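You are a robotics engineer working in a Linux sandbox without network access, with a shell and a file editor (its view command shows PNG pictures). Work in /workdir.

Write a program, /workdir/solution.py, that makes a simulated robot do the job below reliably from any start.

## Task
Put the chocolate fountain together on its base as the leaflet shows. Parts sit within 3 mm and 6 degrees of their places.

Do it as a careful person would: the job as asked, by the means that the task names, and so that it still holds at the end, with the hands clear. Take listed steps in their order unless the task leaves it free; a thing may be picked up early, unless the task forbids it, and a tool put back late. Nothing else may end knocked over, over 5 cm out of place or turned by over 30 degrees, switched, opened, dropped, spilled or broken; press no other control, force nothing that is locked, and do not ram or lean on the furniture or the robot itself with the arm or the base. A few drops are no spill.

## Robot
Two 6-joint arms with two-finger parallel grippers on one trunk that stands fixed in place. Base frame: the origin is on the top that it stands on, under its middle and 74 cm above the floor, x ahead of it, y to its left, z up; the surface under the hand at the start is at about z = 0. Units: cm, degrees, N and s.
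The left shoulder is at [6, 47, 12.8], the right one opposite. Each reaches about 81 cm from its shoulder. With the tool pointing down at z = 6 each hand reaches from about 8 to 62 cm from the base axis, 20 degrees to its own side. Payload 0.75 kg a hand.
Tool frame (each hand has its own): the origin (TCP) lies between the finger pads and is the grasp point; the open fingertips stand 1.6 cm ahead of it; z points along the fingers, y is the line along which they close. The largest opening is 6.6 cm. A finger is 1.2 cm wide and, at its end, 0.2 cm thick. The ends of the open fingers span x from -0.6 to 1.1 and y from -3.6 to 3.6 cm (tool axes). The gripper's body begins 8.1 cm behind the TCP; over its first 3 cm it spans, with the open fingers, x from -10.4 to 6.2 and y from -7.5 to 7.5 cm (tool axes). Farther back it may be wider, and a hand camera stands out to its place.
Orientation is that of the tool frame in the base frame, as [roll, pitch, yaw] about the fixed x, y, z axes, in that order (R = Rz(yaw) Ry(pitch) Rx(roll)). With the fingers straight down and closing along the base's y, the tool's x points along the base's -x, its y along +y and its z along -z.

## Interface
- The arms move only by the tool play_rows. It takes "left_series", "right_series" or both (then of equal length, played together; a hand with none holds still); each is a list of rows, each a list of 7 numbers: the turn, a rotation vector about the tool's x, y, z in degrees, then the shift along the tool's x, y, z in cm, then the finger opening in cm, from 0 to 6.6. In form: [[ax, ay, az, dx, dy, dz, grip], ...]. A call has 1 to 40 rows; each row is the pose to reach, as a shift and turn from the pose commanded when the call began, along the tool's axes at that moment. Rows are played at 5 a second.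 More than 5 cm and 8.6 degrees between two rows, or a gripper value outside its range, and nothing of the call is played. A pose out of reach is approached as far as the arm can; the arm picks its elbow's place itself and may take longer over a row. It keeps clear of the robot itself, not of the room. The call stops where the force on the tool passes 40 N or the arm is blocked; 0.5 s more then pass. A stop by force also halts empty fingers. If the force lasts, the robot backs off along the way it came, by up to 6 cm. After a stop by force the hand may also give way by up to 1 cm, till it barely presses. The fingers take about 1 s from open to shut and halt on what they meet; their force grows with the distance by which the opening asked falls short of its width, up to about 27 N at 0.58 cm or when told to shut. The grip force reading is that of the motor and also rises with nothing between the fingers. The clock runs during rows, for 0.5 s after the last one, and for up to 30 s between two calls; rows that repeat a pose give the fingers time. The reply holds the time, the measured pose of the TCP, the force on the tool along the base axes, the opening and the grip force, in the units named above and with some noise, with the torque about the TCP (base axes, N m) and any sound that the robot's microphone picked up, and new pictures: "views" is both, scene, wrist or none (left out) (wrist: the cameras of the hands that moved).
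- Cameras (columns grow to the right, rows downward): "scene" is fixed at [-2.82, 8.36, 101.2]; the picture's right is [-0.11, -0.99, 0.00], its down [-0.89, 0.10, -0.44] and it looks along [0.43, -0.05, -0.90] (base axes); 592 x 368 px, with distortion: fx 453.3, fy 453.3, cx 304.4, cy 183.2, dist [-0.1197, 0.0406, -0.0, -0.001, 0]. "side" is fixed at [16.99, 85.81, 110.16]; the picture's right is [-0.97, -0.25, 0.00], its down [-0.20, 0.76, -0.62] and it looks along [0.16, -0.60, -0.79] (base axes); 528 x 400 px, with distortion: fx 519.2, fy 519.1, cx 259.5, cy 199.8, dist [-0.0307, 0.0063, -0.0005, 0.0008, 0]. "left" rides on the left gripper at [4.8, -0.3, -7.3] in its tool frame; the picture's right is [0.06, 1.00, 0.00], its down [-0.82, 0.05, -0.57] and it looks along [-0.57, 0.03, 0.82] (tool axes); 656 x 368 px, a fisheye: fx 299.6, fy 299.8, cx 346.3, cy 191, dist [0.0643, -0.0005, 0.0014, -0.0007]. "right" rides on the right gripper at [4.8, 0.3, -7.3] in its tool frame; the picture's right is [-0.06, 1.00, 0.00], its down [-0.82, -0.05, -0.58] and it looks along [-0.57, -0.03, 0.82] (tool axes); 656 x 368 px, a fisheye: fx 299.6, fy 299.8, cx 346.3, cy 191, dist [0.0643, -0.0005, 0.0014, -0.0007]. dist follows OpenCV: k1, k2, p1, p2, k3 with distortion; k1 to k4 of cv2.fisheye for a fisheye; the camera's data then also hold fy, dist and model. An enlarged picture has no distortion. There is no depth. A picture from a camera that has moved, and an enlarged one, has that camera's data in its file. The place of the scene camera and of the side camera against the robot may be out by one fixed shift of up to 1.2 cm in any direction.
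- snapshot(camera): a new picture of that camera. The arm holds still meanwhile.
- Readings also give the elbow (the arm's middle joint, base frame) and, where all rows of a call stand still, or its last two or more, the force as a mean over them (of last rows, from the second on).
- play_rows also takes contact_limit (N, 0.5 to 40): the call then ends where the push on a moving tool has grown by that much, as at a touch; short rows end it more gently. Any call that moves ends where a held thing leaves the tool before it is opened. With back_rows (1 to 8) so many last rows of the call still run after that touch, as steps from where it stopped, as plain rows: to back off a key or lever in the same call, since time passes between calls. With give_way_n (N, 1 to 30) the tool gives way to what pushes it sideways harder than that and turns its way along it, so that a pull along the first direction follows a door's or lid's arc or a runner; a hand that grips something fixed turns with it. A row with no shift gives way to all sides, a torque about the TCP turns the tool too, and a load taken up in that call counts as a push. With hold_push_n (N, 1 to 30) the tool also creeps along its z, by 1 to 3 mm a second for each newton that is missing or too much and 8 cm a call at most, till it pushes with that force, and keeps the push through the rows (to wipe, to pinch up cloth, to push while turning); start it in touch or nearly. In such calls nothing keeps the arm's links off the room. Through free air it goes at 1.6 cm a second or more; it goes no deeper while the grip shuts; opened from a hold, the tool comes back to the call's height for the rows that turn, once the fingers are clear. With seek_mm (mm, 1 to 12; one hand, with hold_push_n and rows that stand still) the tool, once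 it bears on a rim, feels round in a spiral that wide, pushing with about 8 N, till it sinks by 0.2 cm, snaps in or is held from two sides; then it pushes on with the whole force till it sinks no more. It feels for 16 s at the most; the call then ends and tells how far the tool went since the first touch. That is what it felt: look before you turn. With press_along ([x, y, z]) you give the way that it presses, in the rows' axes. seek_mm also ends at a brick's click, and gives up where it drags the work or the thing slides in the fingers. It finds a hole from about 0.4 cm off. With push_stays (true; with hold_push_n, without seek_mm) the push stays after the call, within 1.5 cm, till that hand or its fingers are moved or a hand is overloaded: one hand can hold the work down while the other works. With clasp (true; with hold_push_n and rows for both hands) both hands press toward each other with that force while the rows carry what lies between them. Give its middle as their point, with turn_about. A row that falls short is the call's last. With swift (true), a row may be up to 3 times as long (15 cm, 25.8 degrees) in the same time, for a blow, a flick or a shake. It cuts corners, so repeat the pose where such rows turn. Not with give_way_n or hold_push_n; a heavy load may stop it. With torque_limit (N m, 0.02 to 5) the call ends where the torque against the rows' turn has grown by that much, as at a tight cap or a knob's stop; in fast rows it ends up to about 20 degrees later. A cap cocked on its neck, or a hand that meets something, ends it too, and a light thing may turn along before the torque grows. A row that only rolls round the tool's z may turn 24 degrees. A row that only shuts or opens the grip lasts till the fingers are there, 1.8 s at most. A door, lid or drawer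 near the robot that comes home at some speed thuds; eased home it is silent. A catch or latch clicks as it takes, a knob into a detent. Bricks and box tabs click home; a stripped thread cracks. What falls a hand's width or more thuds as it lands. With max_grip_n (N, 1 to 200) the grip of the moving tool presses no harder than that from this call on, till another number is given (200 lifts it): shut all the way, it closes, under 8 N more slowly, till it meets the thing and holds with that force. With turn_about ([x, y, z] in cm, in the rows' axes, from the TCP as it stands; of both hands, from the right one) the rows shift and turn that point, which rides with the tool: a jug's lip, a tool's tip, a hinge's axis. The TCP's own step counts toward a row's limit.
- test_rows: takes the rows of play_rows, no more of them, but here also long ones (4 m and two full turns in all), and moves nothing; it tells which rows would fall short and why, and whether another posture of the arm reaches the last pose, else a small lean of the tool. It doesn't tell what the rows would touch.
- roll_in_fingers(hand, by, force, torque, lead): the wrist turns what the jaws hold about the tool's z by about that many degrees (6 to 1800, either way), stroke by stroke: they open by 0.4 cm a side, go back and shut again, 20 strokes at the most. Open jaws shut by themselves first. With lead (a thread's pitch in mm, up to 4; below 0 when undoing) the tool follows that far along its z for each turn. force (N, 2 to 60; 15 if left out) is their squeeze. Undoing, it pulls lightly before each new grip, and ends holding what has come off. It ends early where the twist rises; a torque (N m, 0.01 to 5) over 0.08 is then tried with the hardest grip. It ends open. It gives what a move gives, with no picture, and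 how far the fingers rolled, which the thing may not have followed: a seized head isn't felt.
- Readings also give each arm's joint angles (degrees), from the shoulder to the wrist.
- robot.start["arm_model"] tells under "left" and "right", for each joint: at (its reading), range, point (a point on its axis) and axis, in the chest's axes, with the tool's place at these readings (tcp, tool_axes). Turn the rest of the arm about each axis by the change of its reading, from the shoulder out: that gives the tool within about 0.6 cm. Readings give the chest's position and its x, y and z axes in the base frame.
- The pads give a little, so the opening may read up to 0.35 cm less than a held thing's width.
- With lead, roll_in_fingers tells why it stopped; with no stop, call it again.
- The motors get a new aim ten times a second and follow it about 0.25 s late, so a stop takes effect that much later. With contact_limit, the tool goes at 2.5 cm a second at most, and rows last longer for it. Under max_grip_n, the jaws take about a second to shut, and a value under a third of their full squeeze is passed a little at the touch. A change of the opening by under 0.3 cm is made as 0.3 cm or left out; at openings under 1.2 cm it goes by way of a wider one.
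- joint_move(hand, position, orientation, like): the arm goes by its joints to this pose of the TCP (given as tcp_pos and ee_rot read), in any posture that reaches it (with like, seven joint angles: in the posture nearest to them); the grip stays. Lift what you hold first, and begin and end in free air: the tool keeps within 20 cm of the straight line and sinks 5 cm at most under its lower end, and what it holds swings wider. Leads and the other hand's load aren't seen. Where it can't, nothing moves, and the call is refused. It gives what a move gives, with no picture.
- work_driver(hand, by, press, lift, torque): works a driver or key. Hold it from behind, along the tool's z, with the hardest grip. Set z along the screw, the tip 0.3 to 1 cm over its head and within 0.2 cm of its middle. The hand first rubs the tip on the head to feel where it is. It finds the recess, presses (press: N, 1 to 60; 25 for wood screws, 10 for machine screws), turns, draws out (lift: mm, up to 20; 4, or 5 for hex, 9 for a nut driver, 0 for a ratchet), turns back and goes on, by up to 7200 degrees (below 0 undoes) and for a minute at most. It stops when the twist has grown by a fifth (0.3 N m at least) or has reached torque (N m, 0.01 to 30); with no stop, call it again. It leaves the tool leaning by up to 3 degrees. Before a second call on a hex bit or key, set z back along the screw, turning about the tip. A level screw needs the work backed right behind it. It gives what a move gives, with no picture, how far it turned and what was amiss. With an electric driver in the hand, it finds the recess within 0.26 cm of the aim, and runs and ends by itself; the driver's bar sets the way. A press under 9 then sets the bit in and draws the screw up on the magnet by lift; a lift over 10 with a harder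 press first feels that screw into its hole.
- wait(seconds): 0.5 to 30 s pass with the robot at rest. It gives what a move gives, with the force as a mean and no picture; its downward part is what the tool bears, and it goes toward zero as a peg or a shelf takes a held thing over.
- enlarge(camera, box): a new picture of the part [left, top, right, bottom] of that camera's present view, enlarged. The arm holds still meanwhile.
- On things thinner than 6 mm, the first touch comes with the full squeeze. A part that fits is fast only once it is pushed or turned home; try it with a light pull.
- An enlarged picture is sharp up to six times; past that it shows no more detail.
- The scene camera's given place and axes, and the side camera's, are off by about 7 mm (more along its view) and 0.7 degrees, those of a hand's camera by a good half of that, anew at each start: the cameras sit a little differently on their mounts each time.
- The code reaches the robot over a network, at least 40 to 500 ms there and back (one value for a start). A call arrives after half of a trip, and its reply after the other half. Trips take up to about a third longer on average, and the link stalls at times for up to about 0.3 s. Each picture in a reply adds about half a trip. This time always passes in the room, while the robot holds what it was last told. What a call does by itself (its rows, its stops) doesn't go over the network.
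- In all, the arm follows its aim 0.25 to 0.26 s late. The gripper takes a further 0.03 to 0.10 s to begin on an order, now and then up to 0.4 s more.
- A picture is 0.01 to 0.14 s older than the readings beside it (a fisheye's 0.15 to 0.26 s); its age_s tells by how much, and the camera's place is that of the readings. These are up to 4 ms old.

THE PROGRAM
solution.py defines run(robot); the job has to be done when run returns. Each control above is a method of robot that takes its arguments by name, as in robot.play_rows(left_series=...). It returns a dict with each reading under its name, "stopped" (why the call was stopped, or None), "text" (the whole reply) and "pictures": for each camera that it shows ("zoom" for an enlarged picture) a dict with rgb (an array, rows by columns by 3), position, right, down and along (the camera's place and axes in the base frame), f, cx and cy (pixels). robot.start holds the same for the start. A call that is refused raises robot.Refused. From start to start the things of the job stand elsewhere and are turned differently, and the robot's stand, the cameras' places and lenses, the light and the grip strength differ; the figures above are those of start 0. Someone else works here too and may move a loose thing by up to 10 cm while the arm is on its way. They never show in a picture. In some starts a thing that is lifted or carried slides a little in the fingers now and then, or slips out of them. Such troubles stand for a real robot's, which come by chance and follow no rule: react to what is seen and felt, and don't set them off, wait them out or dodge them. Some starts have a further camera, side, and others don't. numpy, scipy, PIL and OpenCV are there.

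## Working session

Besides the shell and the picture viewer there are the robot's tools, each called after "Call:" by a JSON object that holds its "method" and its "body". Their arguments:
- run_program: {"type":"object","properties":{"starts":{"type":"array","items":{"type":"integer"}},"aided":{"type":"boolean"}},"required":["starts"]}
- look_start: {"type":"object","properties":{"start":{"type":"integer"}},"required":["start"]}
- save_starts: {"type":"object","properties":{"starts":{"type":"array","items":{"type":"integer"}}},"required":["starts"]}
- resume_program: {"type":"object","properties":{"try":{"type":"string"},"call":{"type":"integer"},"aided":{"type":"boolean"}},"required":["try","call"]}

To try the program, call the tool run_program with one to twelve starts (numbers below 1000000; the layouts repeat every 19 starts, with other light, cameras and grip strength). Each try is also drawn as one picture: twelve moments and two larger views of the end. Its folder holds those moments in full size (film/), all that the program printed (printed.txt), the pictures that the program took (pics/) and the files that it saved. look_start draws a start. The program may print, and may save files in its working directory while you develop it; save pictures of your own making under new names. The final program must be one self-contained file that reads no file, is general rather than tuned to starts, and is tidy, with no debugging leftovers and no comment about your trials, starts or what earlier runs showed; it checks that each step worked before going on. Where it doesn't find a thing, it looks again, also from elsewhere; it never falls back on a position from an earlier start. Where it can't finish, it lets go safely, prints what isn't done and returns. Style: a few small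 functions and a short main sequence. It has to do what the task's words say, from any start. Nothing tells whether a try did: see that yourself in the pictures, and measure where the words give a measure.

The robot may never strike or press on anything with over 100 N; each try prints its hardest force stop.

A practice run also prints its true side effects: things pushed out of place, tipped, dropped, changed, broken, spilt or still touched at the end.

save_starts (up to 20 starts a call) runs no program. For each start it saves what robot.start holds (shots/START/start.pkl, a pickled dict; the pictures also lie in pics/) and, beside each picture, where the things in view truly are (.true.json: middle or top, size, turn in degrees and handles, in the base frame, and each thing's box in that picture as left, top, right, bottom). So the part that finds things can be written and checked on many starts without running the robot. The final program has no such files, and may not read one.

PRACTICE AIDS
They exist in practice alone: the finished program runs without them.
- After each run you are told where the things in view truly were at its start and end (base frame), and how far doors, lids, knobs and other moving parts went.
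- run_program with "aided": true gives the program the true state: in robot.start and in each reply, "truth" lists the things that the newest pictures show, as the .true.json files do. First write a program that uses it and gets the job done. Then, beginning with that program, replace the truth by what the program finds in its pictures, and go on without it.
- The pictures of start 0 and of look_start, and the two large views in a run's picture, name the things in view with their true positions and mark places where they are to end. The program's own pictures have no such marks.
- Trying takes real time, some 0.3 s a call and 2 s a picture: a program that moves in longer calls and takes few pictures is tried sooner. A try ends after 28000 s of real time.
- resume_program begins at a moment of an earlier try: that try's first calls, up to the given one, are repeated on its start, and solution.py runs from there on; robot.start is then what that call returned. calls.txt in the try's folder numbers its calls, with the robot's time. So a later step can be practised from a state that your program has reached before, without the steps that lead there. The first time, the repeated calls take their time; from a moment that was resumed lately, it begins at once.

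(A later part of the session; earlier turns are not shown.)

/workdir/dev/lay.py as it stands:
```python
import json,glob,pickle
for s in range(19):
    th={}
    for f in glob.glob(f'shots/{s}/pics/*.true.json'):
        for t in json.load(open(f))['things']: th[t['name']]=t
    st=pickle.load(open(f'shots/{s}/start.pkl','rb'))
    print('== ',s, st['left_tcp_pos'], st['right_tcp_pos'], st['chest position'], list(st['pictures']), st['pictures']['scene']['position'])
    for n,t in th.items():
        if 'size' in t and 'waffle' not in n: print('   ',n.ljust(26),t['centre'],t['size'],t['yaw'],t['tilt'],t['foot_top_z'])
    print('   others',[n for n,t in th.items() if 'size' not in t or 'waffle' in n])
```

```bash
cd /workdir; cat > dev/mont.py <<'E'
import sys,cv2,numpy as np
def mont(files,out,cols=3,scale=1.0,labels=None):
    ims=[cv2.imread(f) if isinstance(f,str) else f for f in files]
    ims=[cv2.resize(i,None,fx=scale,fy=scale,interpolation=cv2.INTER_CUBIC) for i in ims]
    h=max(i.shape[0] for i in ims); w=max(i.shape[1] for i in ims)
    rows=(len(ims)+cols-1)//cols
    M=np.zeros((rows*h,cols*w,3),np.uint8)
    for k,i in enumerate(ims):
        r,c=divmod(k,cols); M[r*h:r*h+i.shape[0],c*w:c*w+i.shape[1]]=i
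        lab=labels[k] if labels else (files[k][-28:] if isinstance(files[k],str) else str(k))
        cv2.putText(M,lab,(c*w+3,r*h+13),0,0.45,(0,255,255),1)
    cv2.imwrite(out,M)
if __name__=='__main__':
    mont(sys.argv[4:],sys.argv[1],int(sys.argv[2]),float(sys.argv[3]))
E
python3 dev/mont.py view/a.png 3 1 shots/{0,1,2,3,4,5,6,7,8}/pics/000_scene.png
python3 dev/mont.py view/b.png 3 1 shots/{9,10,11,12,13,14,15,16,17,18}/pics/000_scene.png
python3 dev/mont.py view/c.png 3 1 shots/{0,1,2,3,4,5,6,7,8}/pics/000_side.png
```

```text
(no output)
```

View /workdir/view/a.png

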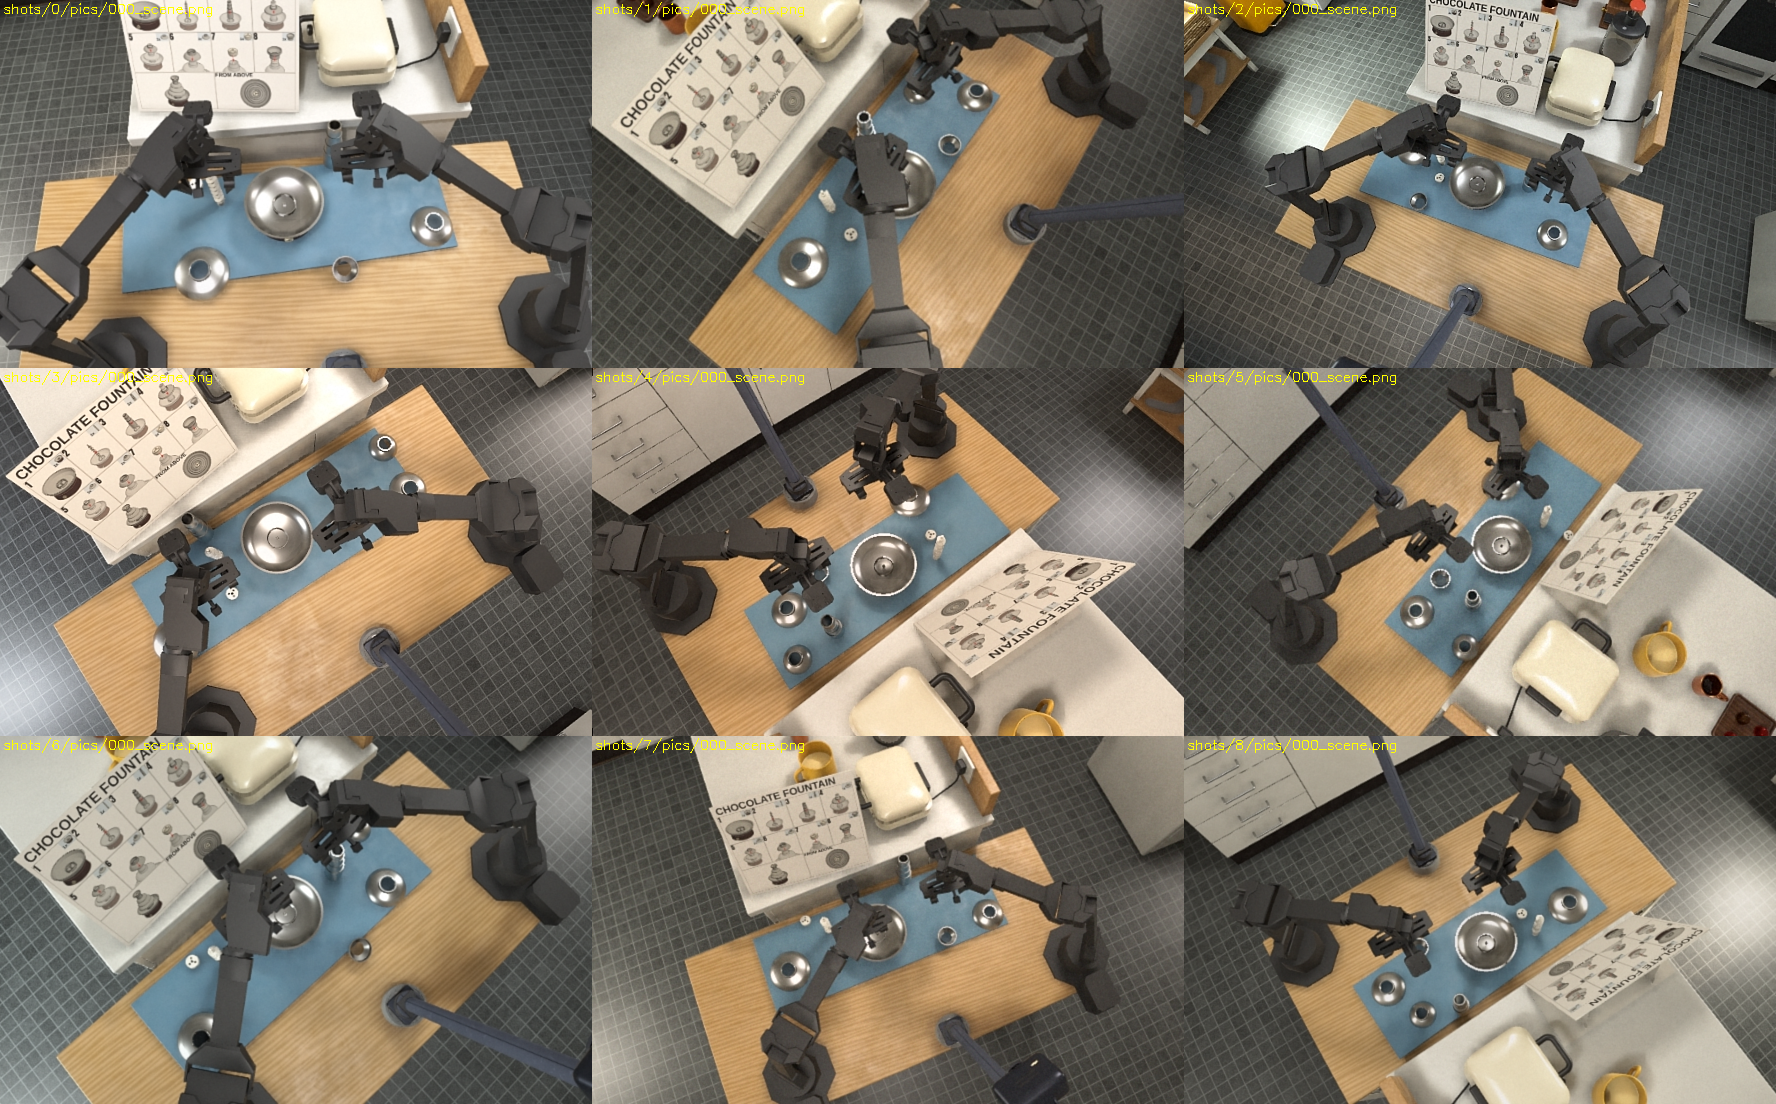

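View /workdir/view/b.png

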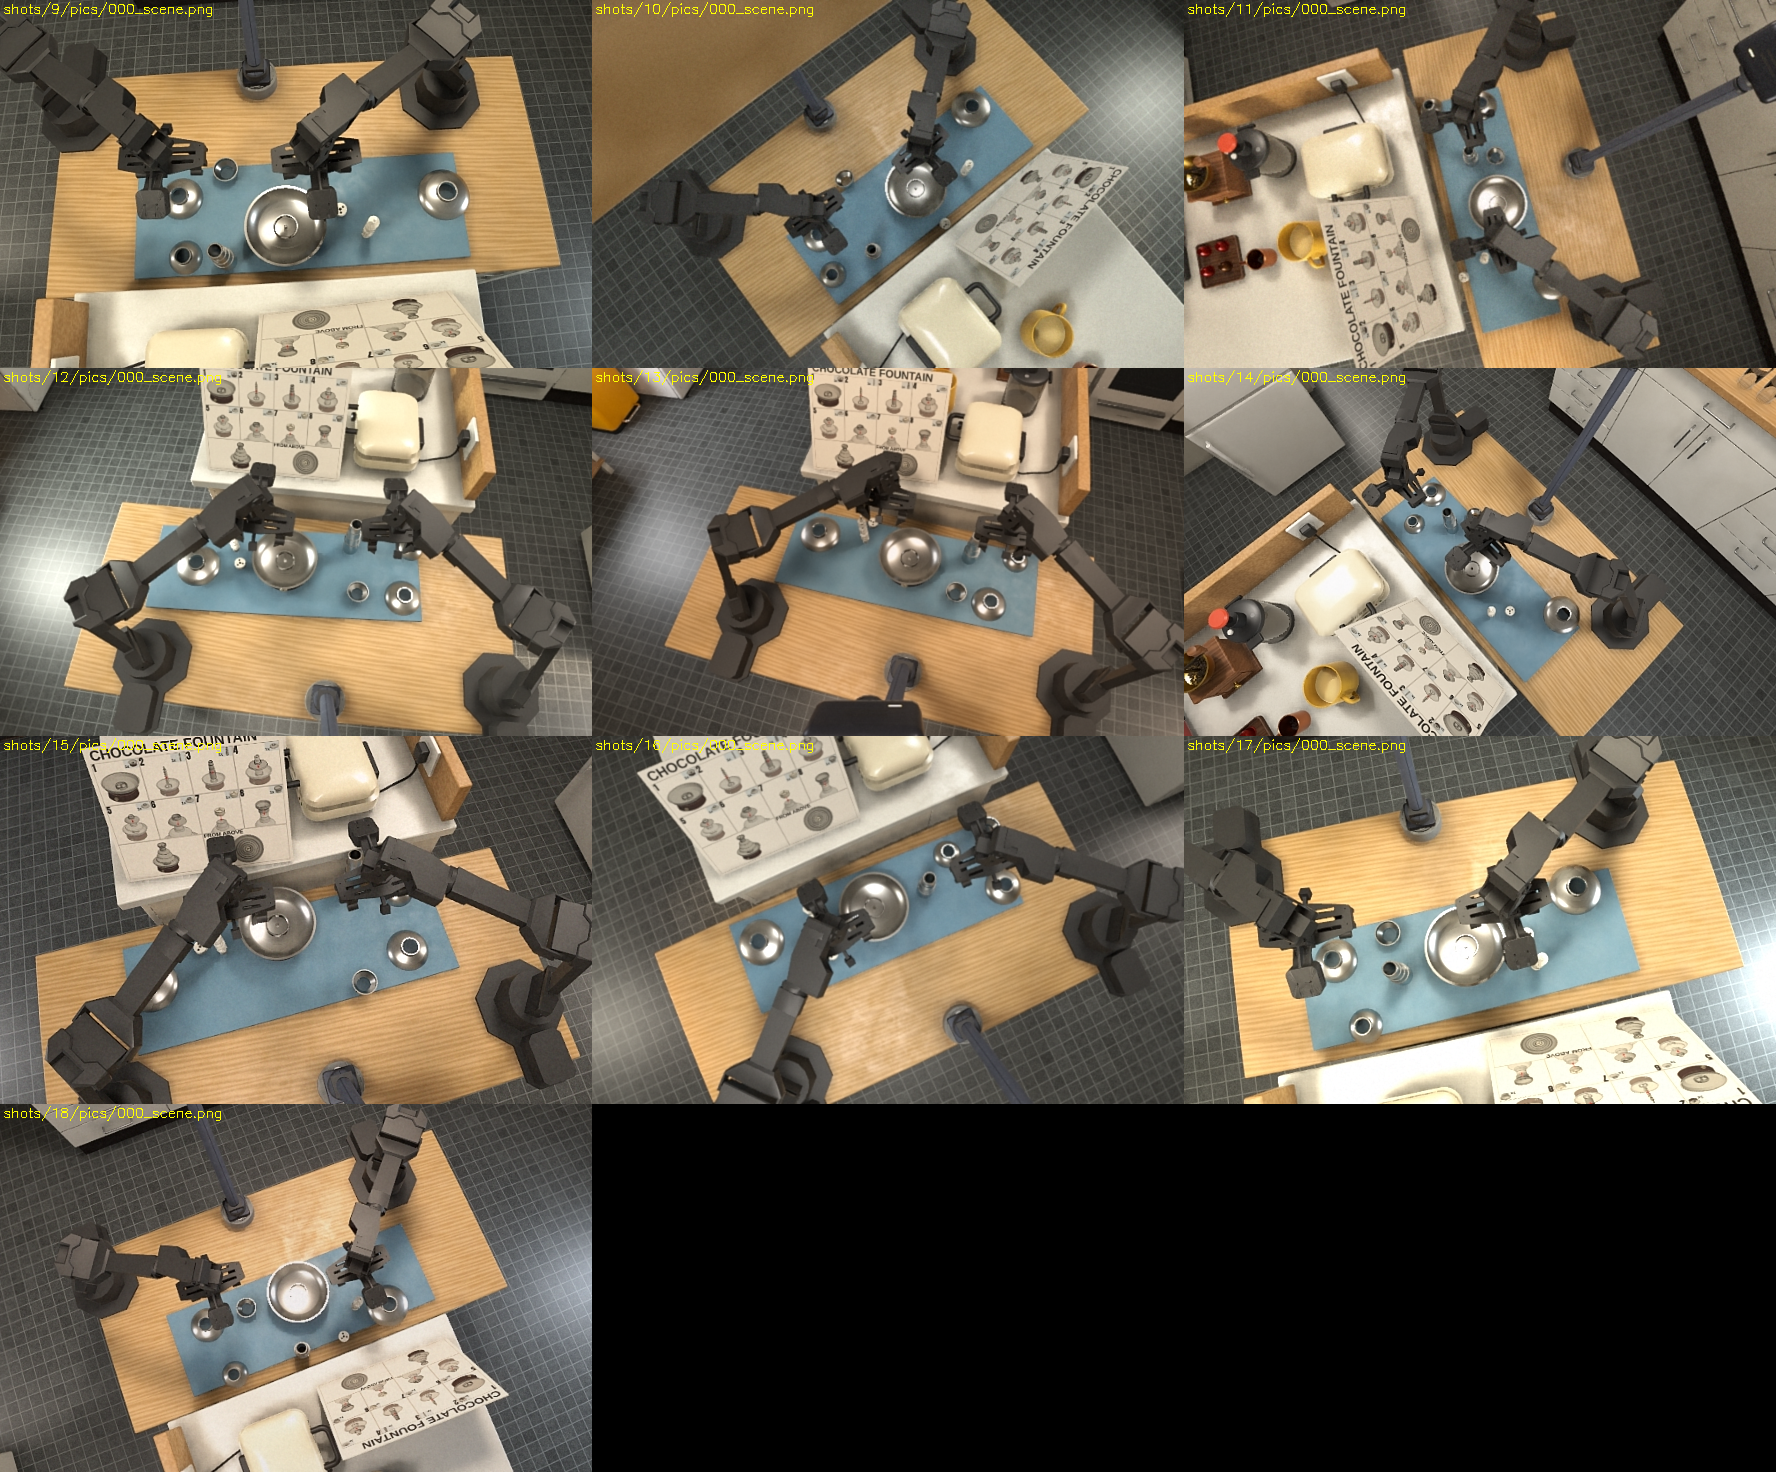

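View /workdir/view/c.png

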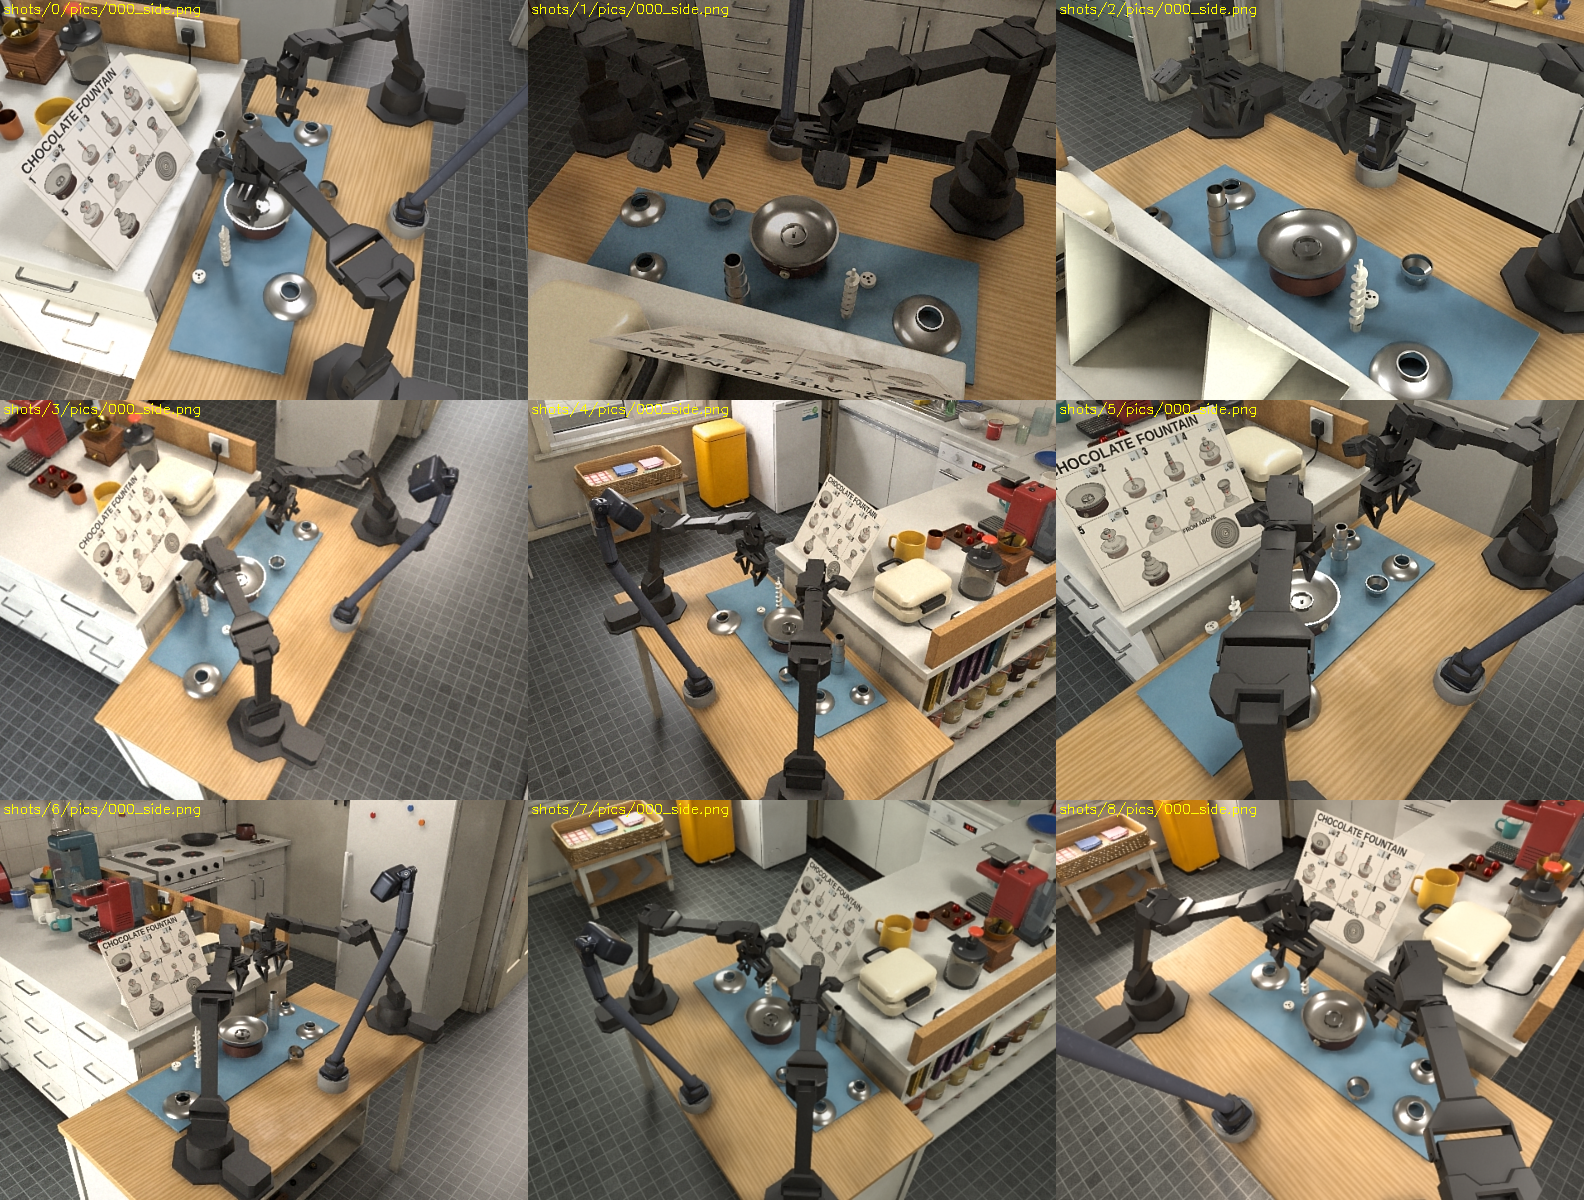

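```bash
cd /workdir; cat > solution.py <<'E'
import numpy as np, cv2, json
def run(robot):
    s=robot.start
    print({k:v for k,v in s.items() if k not in('pictures','text','arm_model','truth')})
    print(type(s['truth']), s['truth'] if not isinstance(s['truth'],dict) else list(s['truth']))
    # leaflet from scene camera
    for box in ([235,0,375,115],[240,5,305,50],[300,10,370,60],[235,40,300,85],[295,48,365,92],[235,75,365,118]):
        r=robot.enlarge(camera='scene',box=box)
        z=r['pictures']['zoom']; print({k:(v.shape if k=='rgb' else v) for k,v in z.items()})
    print(r['text'])
    for box in ([195,200,310,300],[275,250,335,335],[135,175,200,265],[335,245,390,290],[305,330,400,400],[225,225,280,270]):
        r=robot.enlarge(camera='side',box=box)
        z=r['pictures']['zoom']; print({k:(v.shape if k=='rgb' else v) for k,v in z.items()})
    print(r['text'])
E
```

```text
(no output)
```

Call:
{"method": "run_program", "body": {"starts": [2], "aided": true}}

```text
start 2: the program ran to its end; ended at 1 s after 12 calls; force stops 0; side effects: none; picture: runs/002_start2/film.png
truly, at the start (base frame, cm): chocolate fountain base middle [34.5, 9.9, 4.9], turned -88.0 degrees; fountain auger middle [39.0, 25.0, 8.9], turned -88.0 degrees; fountain tube middle [41.6, -5.7, 8.5], turned 105.0 degrees; large fountain tier middle [40.5, 37.0, 2.6], turned -15.0 degrees; medium fountain tier middle [28.8, -18.3, 2.6], turned -88.0 degrees; small fountain tier middle [46.2, -23.1, 2.6], turned -22.0 degrees; auger guide middle [33.3, 23.3, 1.9], turned -120.0 degrees; fountain crown middle [22.8, 25.9, 2.8], turned 27.0 degrees; blue parts board middle [33.5, 9.8, 1.2], turned -88.0 degrees; fountain leaflet middle [67.2, 19.4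, 28.6], turned -84.0 degrees; waffle iron cord middle [68.0, -27.0, 16.9]; waffle iron lid middle [72.0, -9.9, 24.2], turned to -0.0 degrees (shut 0.0, open 100.0); waffle iron middle [72.0, -11.6, 18.9], turned 180.0 degrees; waffle iron plug middle [69.0, -32.3, 24.3], turned 180.0 degrees
truly, at the end (base frame, cm): chocolate fountain base middle [34.5, 9.9, 4.9], turned -88.0 degrees; fountain auger middle [39.0, 25.0, 8.9], turned -88.0 degrees; fountain tube middle [41.6, -5.7, 8.5], turned 105.0 degrees; large fountain tier middle [40.5, 37.0, 2.6], turned -15.0 degrees; medium fountain tier middle [28.8, -18.3, 2.6], turned -88.0 degrees; small fountain tier middle [46.2, -23.1, 2.6], turned -22.0 degrees; auger guide middle [33.3, 23.3, 1.9], turned -120.0 degrees; fountain crown middle [22.8, 25.9, 2.8], turned 27.0 degrees; blue parts board middle [33.5, 9.8, 1.2], turned -88.0 degrees; fountain leaflet middle [67.2, 19.4, 28.6], turned -84.0 degrees; waffle iron cord middle [68.0, -27.0, 16.9]; waffle iron lid middle [72.0, -9.9, 24.2], turned to -0.0 degrees (shut 0.0, open 100.0); waffle iron middle [72.0, -11.6, 18.9], turned 180.0 degrees; waffle iron plug middle [69.0, -32.3, 24.3], turned 180.0 degrees
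truly, parts that move: waffle iron lid turns from 0 (shut) to 100 (open) degrees: -0 at the start, -0 to -0 on the way, -0 at the end
([ 0.3237,  0.1247, -0.9379]), 'f': 2167.8, 'cx': 78.4, 'cy': 1226.5, 'age_s': 0.087, 'rgb': (373, 592, 3)}
{'position': array([  3.71,  -7.22, 102.31]), 'right': array([ 0.3595, -0.9331,  0.    ]), 'down': array([-0.8752, -0.3372, -0.3469]), 'along': array([ 0.3237,  0.1247, -0.9379]), 'f': 2475.1, 'cx': 590.5, 'cy': 1145.0, 'age_s': 0.067, 'rgb': (373, 592, 3)}
{'position': array([  3.71,  -7.22, 102.31]), 'right': array([ 0.3595, -0.9331,  0.    ]), 'down': array([-0.8752, -0.3372, -0.3469]), 'along': array([ 0.3237,  0.1247, -0.9379]), 'f': 2547.4, 'cx': 85.0, 'cy': 1109.4, 'age_s': 0.066, 'rgb': (373, 592, 3)}
{'position': array([  3.71,  -7.22, 102.31]), 'right': array([ 0.3595, -0.9331,  0.    ]), 'down': array([-0.8752, -0.3372, -0.3469]), 'along': array([ 0.3237,  0.1247, -0.9379]), 'f': 1422.5, 'cx': 315.8, 'cy': 579.0, 'age_s': 0.079, 'rgb': (373, 592, 3)}
4.47 times; it has an f, cx and cy of its own
{'position': array([84.92, 57.27, 69.68]), 'right': array([-0.6703,  0.742 ,  0.    ]), 'down': array([ 0.4559,  0.4119, -0.789 ]), 'along': array([-0.5855, -0.5289, -0.6144]), 'f': 2067.6, 'cx': 291.8, 'cy': -0.7, 'age_s': 0.073, 'rgb': (399, 528, 3)}
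{'position': array([84.92, 57.27, 69.68]), 'right': array([-0.6703,  0.742 ,  0.    ]), 'down': array([ 0.4559,  0.4119, -0.789 ]), 'along': array([-0.5855, -0.5289, -0.6144]), 'f': 2427.6, 'cx': 50.7, 'cy': -235.0, 'age_s': 0.086, 'rgb': (399, 528, 3)}
{'position': array([84.92, 57.27, 69.68]), 'right': array([-0.6703,  0.742 ,  0.    ]), 'down': array([ 0.4559,  0.4119, -0.789 ]), 'along': array([-0.5855, -0.5289, -0.6144]), 'f': 2295.8, 'cx': 671.6, 'cy': 109.7, 'age_s': 0.065, 'rgb': (399, 528, 3)}
{'position': array([84.92, 57.27, 69.68]), 'right': array([-0.6703,  0.742 ,  0.    ]), 'down': array([ 0.4559,  0.4119, -0.789 ]), 'along': array([-0.5855, -0.5289, -0.6144]), 'f': 4587.5, 'cx': -647.9, 'cy': -400.0, 'age_s': 0.068, 'rgb': (399, 528, 3)}
{'position': array([84.92, 57.27, 69.68]), 'right': array([-0.6703,  0.742 ,  0.    ]), 'down': array([ 0.4559,  0.4119, -0.789 ]), 'along': array([-0.5855, -0.5289, -0.6144]), 'f': 2862.6, 'cx': -251.5, 'cy': -716.1, 'age_s': 0.071, 'rgb': (399, 528, 3)}
{'position': array([84.92, 57.27, 69.68]), 'right': array([-0.6703,  0.742 ,  0.    ]), 'down': array([ 0.4559,  0.4119, -0.789 ]), 'along': array([-0.5855, -0.5289, -0.6144]), 'f': 4604.4, 'cx': 326.1, 'cy': -224.0, 'age_s': 0.094, 'rgb': (399, 528, 3)}
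8.87 times; it has an f, cx and cy of its own
```

```bash
cd /workdir; ls runs/002_start2 runs/002_start2/pics; head -c 1500 runs/002_start2/printed.txt; cat runs/002_start2/calls.txt; python3 dev/mont.py view/a.png 3 1 runs/002_start2/pics/00[1-6]*zoom*.png;  python3 dev/mont.py view/b.png 3 1 runs/002_start2/pics/00[7-9]*zoom*.png runs/002_start2/pics/01*zoom*.png
```

```text
runs/002_start2:
calls.txt
film
film.png
pics
printed.txt
solution.py

runs/002_start2/pics:
000_left.json
000_left.png
000_right.json
000_right.png
000_scene.json
000_scene.png
000_side.json
000_side.png
001_zoom.json
001_zoom.png
002_zoom.json
002_zoom.png
003_zoom.json
003_zoom.png
004_zoom.json
004_zoom.png
005_zoom.json
005_zoom.png
006_zoom.json
006_zoom.png
007_zoom.json
007_zoom.png
008_zoom.json
008_zoom.png
009_zoom.json
009_zoom.png
010_zoom.json
010_zoom.png
011_zoom.json
011_zoom.png
012_zoom.json
012_zoom.png
{'stopped': None, 'clock': 0.0, 'left_tcp_pos': [30.41, 18.01, 28.5], 'left_ee_rot': [179.3, -0.5, 179.7], 'left_wrist_force': [0.5, -0.7, -0.4], 'left_ft_torque': [0.0, -0.04, -0.01], 'left_finger_gap': 6.59, 'left_finger_force': 0.0, 'left_joint angles': [49.9, 5.6, 0.0, 72.0, 0.0, 103.2, 49.6], 'left_elbow': [11.7, 40.21, 42.09], 'right_tcp_pos': [33.3, -11.69, 24.23], 'right_ee_rot': [-179.4, -0.5, -179.7], 'right_wrist_force': [-0.3, 0.0, 0.2], 'right_ft_torque': [-0.02, -0.02, 0.0], 'right_finger_gap': 6.59, 'right_finger_force': 0.0, 'right_joint angles': [52.3, 18.8, 0.0, 61.7, 0.1, 100.3, 51.9], 'right_elbow': [15.41, -34.91, 39.29], 'chest position': [0.01, 0.0, 12.81], 'chest axes': [[1.0, -0.0002, 0.0], [0.0002, 1.0, 0.0], [0.0, 0.0, 1.0]]}
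<class 'list'> [{'name': 'chocolate fountain base', 'centre': [34.5, 9.9, 4.9], 'size': [17.6, 17.6, 7.7], 'yaw': -88.0, 'tilt': 0, 'foot_top_z': [1.0, 8.7]}, {'name': 'fountain auger', 'centre': [39.0, 25.0, 8.9], 'size': [2.4, 2.4, 15.8], 'yaw': -88.0, 'tilt': 0, 'foot_top_z': [1.0, 16.8]}, {'name': 'fountain tube', 'centre': [41.6, -5.7, 8.5], 'size': [4.6, 4.6, 15.0], 'yaw': 105.0, 'tilt': 0, 'foot_top_z': [1.0, 16.0]}, {'name': 'large fountain tier', 'centre': [40.5, 37.0, 2.6], 'size': [12.8, 12.8, 3.1], 'yaw': -15.0, 'tilt': 0, 'foot_top_z': [1.0, 4.1]}, {'name': 'medium fountain tier', 'centre': [28.8, -18.3, 2.6], 'size': [10.4, 10.4, 3.1], 'yaw': -88.0, 'tilt': 0, 'foot_top_z': [1.0, 4.1]}, {'name': 'small fountain ti1 0.1 s enlarge
2 0.1 s enlarge
3 0.2 s enlarge
4 0.3 s enlarge
5 0.4 s enlarge
6 0.5 s enlarge
7 0.5 s enlarge
8 0.6 s enlarge
9 0.7 s enlarge
10 0.8 s enlarge
11 0.8 s enlarge
12 0.9 s enlarge
```

View /workdir/view/a.png

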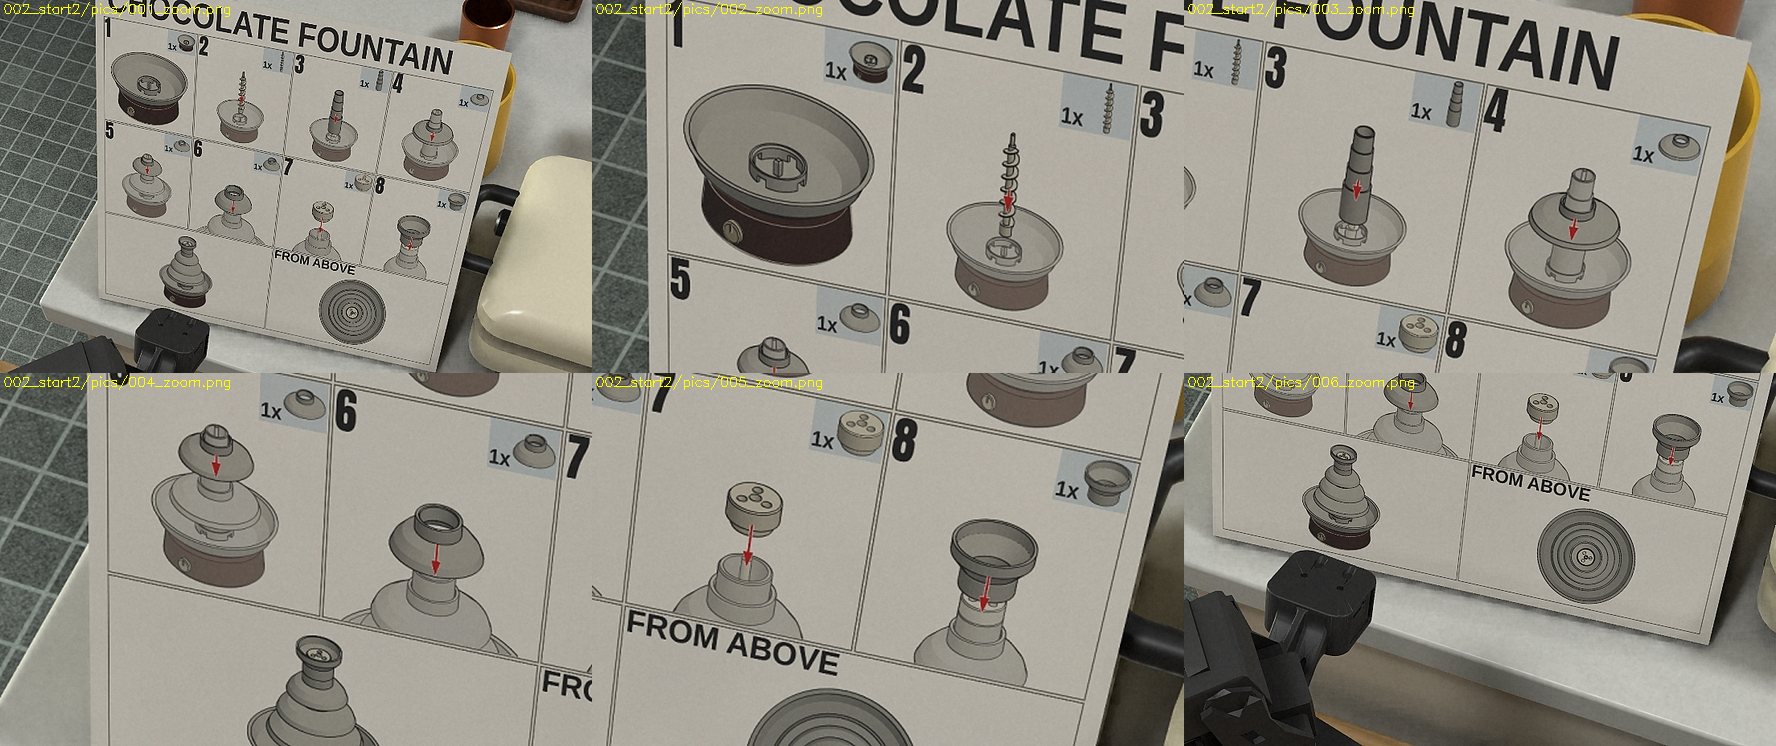

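View /workdir/view/b.png

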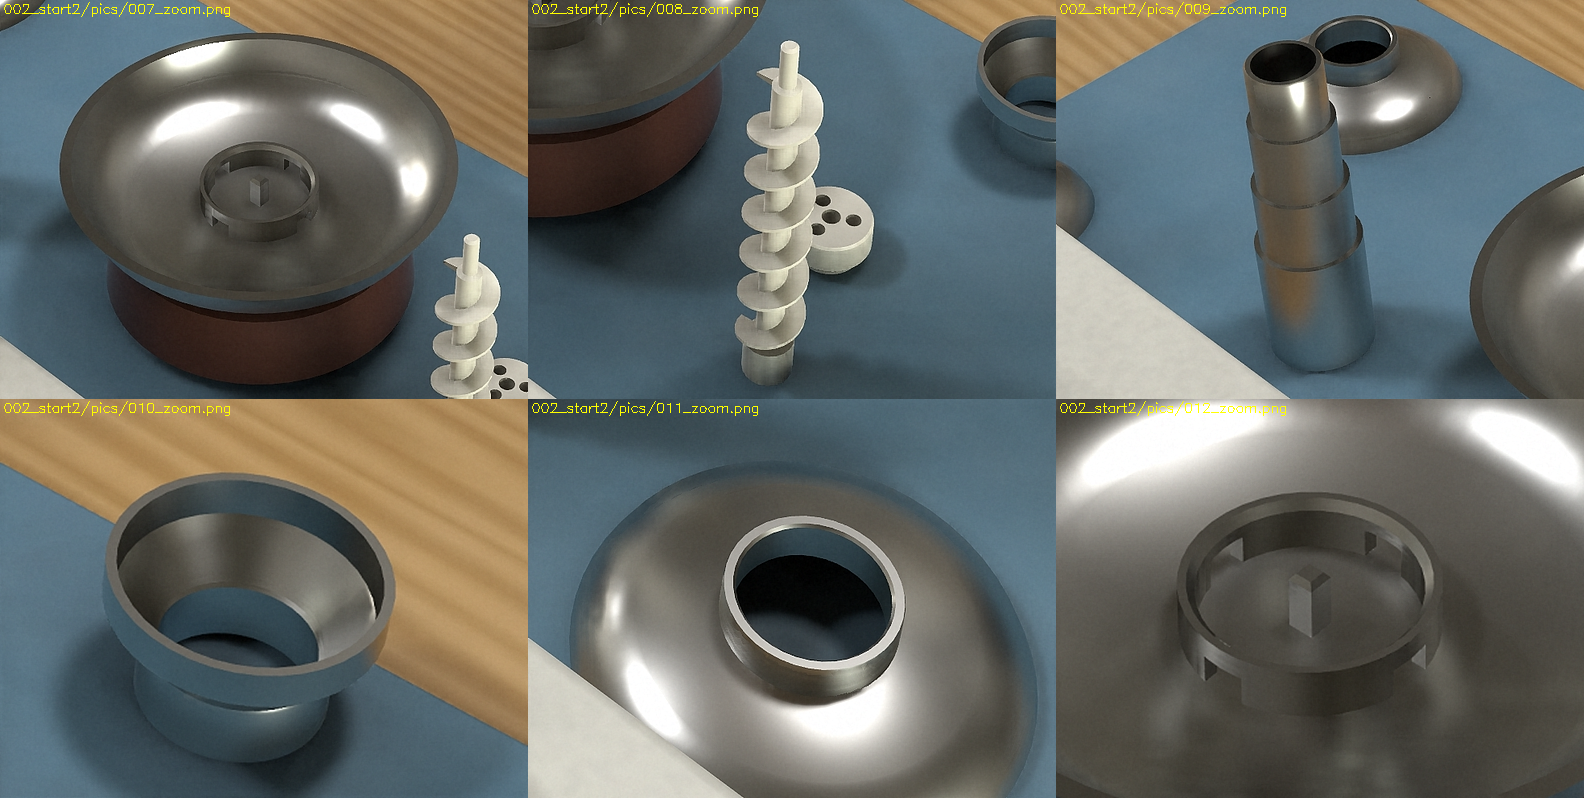

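```bash
cd /workdir
cat > dev/base.py <<'E'
import numpy as np, cv2, pickle
from scipy.spatial.transform import Rotation as Rot
UP=np.array([0,0,1.])
SH={'left':np.array([6,47,12.8]),'right':np.array([6,-47,12.8])}
def pose(R,p):
    T=np.eye(4); T[:3,:3]=R; T[:3,3]=p; return T
def unit(v): return np.asarray(v,float)/np.linalg.norm(v)
def tool(p,az,tilt):
    """tool pointing down, leaned by tilt towards azimuth az; camera behind/below"""
    R=Rot.from_euler('z',az,degrees=True).as_matrix()@Rot.from_euler('y',-tilt,degrees=True).as_matrix()@np.diag([-1.,1,-1])
    return pose(R,p)
def radial(hand,p): return np.degrees(np.arctan2(p[1]-SH[hand][1],p[0]-SH[hand][0]))
def project(c,P):
    P=np.asarray(P,float)-c['position']
    x,y,z=P@c['right'],P@c['down'],P@c['along']
    x=x/z;y=y/z
    m=c.get('model')
    if m=='fisheye':
        r=np.hypot(x,y)+1e-12;t=np.arctan(r);k=c['dist']
        s=t*(1+k[0]*t**2+k[1]*t**4+k[2]*t**6+k[3]*t**8)/r; x=x*s;y=y*s
    elif m=='radial':
        k=c['dist'];r2=x*x+y*y;s=1+k[0]*r2+k[1]*r2**2+k[4]*r2**3
        x,y=x*s+2*k[2]*x*y+k[3]*(r2+2*x*x),y*s+k[2]*(r2+2*y*y)+2*k[3]*x*y
    return np.stack([c['f']*x+c['cx'],c.get('fy',c['f'])*y+c['cy']],-1)
class Rob:
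    def __init__(s,robot):
        s.r=robot; s.last=dict(robot.start); s.cams=dict(robot.start['pictures']); s.grip={'left':6.6,'right':6.6}; s.log=[]; s.truth={}
        s.note(robot.start,'start')
    def note(s,r,tag):
        for k,v in r.items():
            if k!='pictures': s.last[k]=v
        for t in r.get('truth') or []: s.truth[t['name']]=t
        for k,v in (r.get('pictures') or {}).items():
            if k!='zoom': s.cams[k]=v
        e={k:v for k,v in s.last.items() if k not in('pictures','arm_model')}; e['tag']=tag; e['pictures']=r.get('pictures'); s.log.append(e)
        return r
    def T(s,h): return pose(Rot.from_euler('xyz',s.last[h+'_ee_rot'],degrees=True).as_matrix(),s.last[h+'_tcp_pos'])
    def rows(s,h,T,step=3.0,turn=6.0,n=None):
        D=np.linalg.inv(s.T(h))@T; w=Rot.from_matrix(D[:3,:3]).as_rotvec(degrees=True); d=D[:3,3]
        n=n or int(np.ceil(max(np.linalg.norm(d)/step,np.linalg.norm(w)/turn,1)*1.3))
        u=np.arange(1,n+1)/n; u=0.5*u+0.5*(3*u*u-2*u**3)
        return [[*map(float,w*k),*map(float,d*k),s.grip[h]] for k in u]
    def move(s,h,T,tag='move',step=3.0,turn=6.0,**kw):
        return s.note(s.r.play_rows(**{h+'_series':s.rows(h,T,step,turn)},**kw),tag)
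    def both(s,TL,TR):
        n=max(len(s.rows('left',TL)),len(s.rows('right',TR)))
        return s.note(s.r.play_rows(left_series=s.rows('left',TL,n=n),right_series=s.rows('right',TR,n=n)),'both')
    def err(s,h,T):
        C=s.T(h); return T[:3,3]-C[:3,3], Rot.from_matrix(T[:3,:3]@C[:3,:3].T).as_rotvec(degrees=True)
    def go(s,h,T,n=3,tol=0.08,say=False,**kw):
        for i in range(n):
            r=s.move(h,T,**kw); d,w=s.err(h,T)
            if say: print(h,i,d.round(2),w.round(2),r['stopped'])
            if np.linalg.norm(d)<tol and np.linalg.norm(w)<0.5: break
        return r
    def fingers(s,h,g,**kw):
        s.grip[h]=g
        return s.note(s.r.play_rows(**{h+'_series':[[0,0,0,0,0,0,g]]*2},**kw),'grip')
    def snap(s,cam,tag='snap'): return s.note(s.r.snapshot(camera=cam),tag)['pictures'][cam]
    def cam(s,name):
        c=dict(s.cams[name])
        if name in SH:
            c0=s.r.start['pictures'][name]; st=s.r.start
            T0=pose(Rot.from_euler('xyz',st[name+'_ee_rot'],degrees=True).as_matrix(),st[name+'_tcp_pos'])
            D=s.T(name)@np.linalg.inv(T0)
            c['position']=D[:3,:3]@c0['position']+D[:3,3]
            for k in('right','down','along'): c[k]=D[:3,:3]@c0[k]
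        return c
    def zoom(s,cam,pts,tag='zoom',pad=3):
        c=s.cam(cam); uv=project(c,pts); h,w=c['rgb'].shape[:2]
        b=[max(uv[:,0].min()-pad,0),max(uv[:,1].min()-pad,0),min(uv[:,0].max()+pad,w),min(uv[:,1].max()+pad,h)]
        if b[2]-b[0]<8 or b[3]-b[1]<8: return None
        r=s.note(s.r.enlarge(camera=cam,box=[int(round(v)) for v in b]),tag); s.log[-1]['cam']=cam; s.log[-1]['box']=b
        return r['pictures']['zoom']
    def save(s): pickle.dump(s.log,open('log.pkl','wb'))
def cyl(c,r,z0,z1):
    a=np.linspace(0,2*np.pi,16,endpoint=False)
    return np.array([[c[0]+r*np.cos(t),c[1]+r*np.sin(t),z] for t in a for z in(z0,z1)])
def park(h):
    sg=1 if h=='left' else -1
    return tool([24,sg*62,26],sg*40,0)
NAMES={'base':'chocolate fountain base','auger':'fountain auger','tube':'fountain tube','large':'large fountain tier','medium':'medium fountain tier','small':'small fountain tier','guide':'auger guide','crown':'fountain crown'}
E
cat > dev/e1.py <<'E'
def run(robot):
    R=Rob(robot)
    R.both(park('left'),park('right')); print(R.last['text'])
    R.snap('scene')
    if 'side' in R.cams: R.snap('side')
    for cam in ('scene','side'):
        for k,n in NAMES.items():
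            t=R.truth[n]; c=t['centre']
            R.zoom(cam,cyl(c,t['size'][0]/2+0.8,t['foot_top_z'][0]-0.8,t['foot_top_z'][1]+0.8),tag=k)
        R.zoom(cam,cyl(R.truth[NAMES['base']]['centre'],3.5,5,8),tag='base')
    R.save()
E
cat dev/base.py dev/e1.py > solution.py
```

```text
(no output)
```

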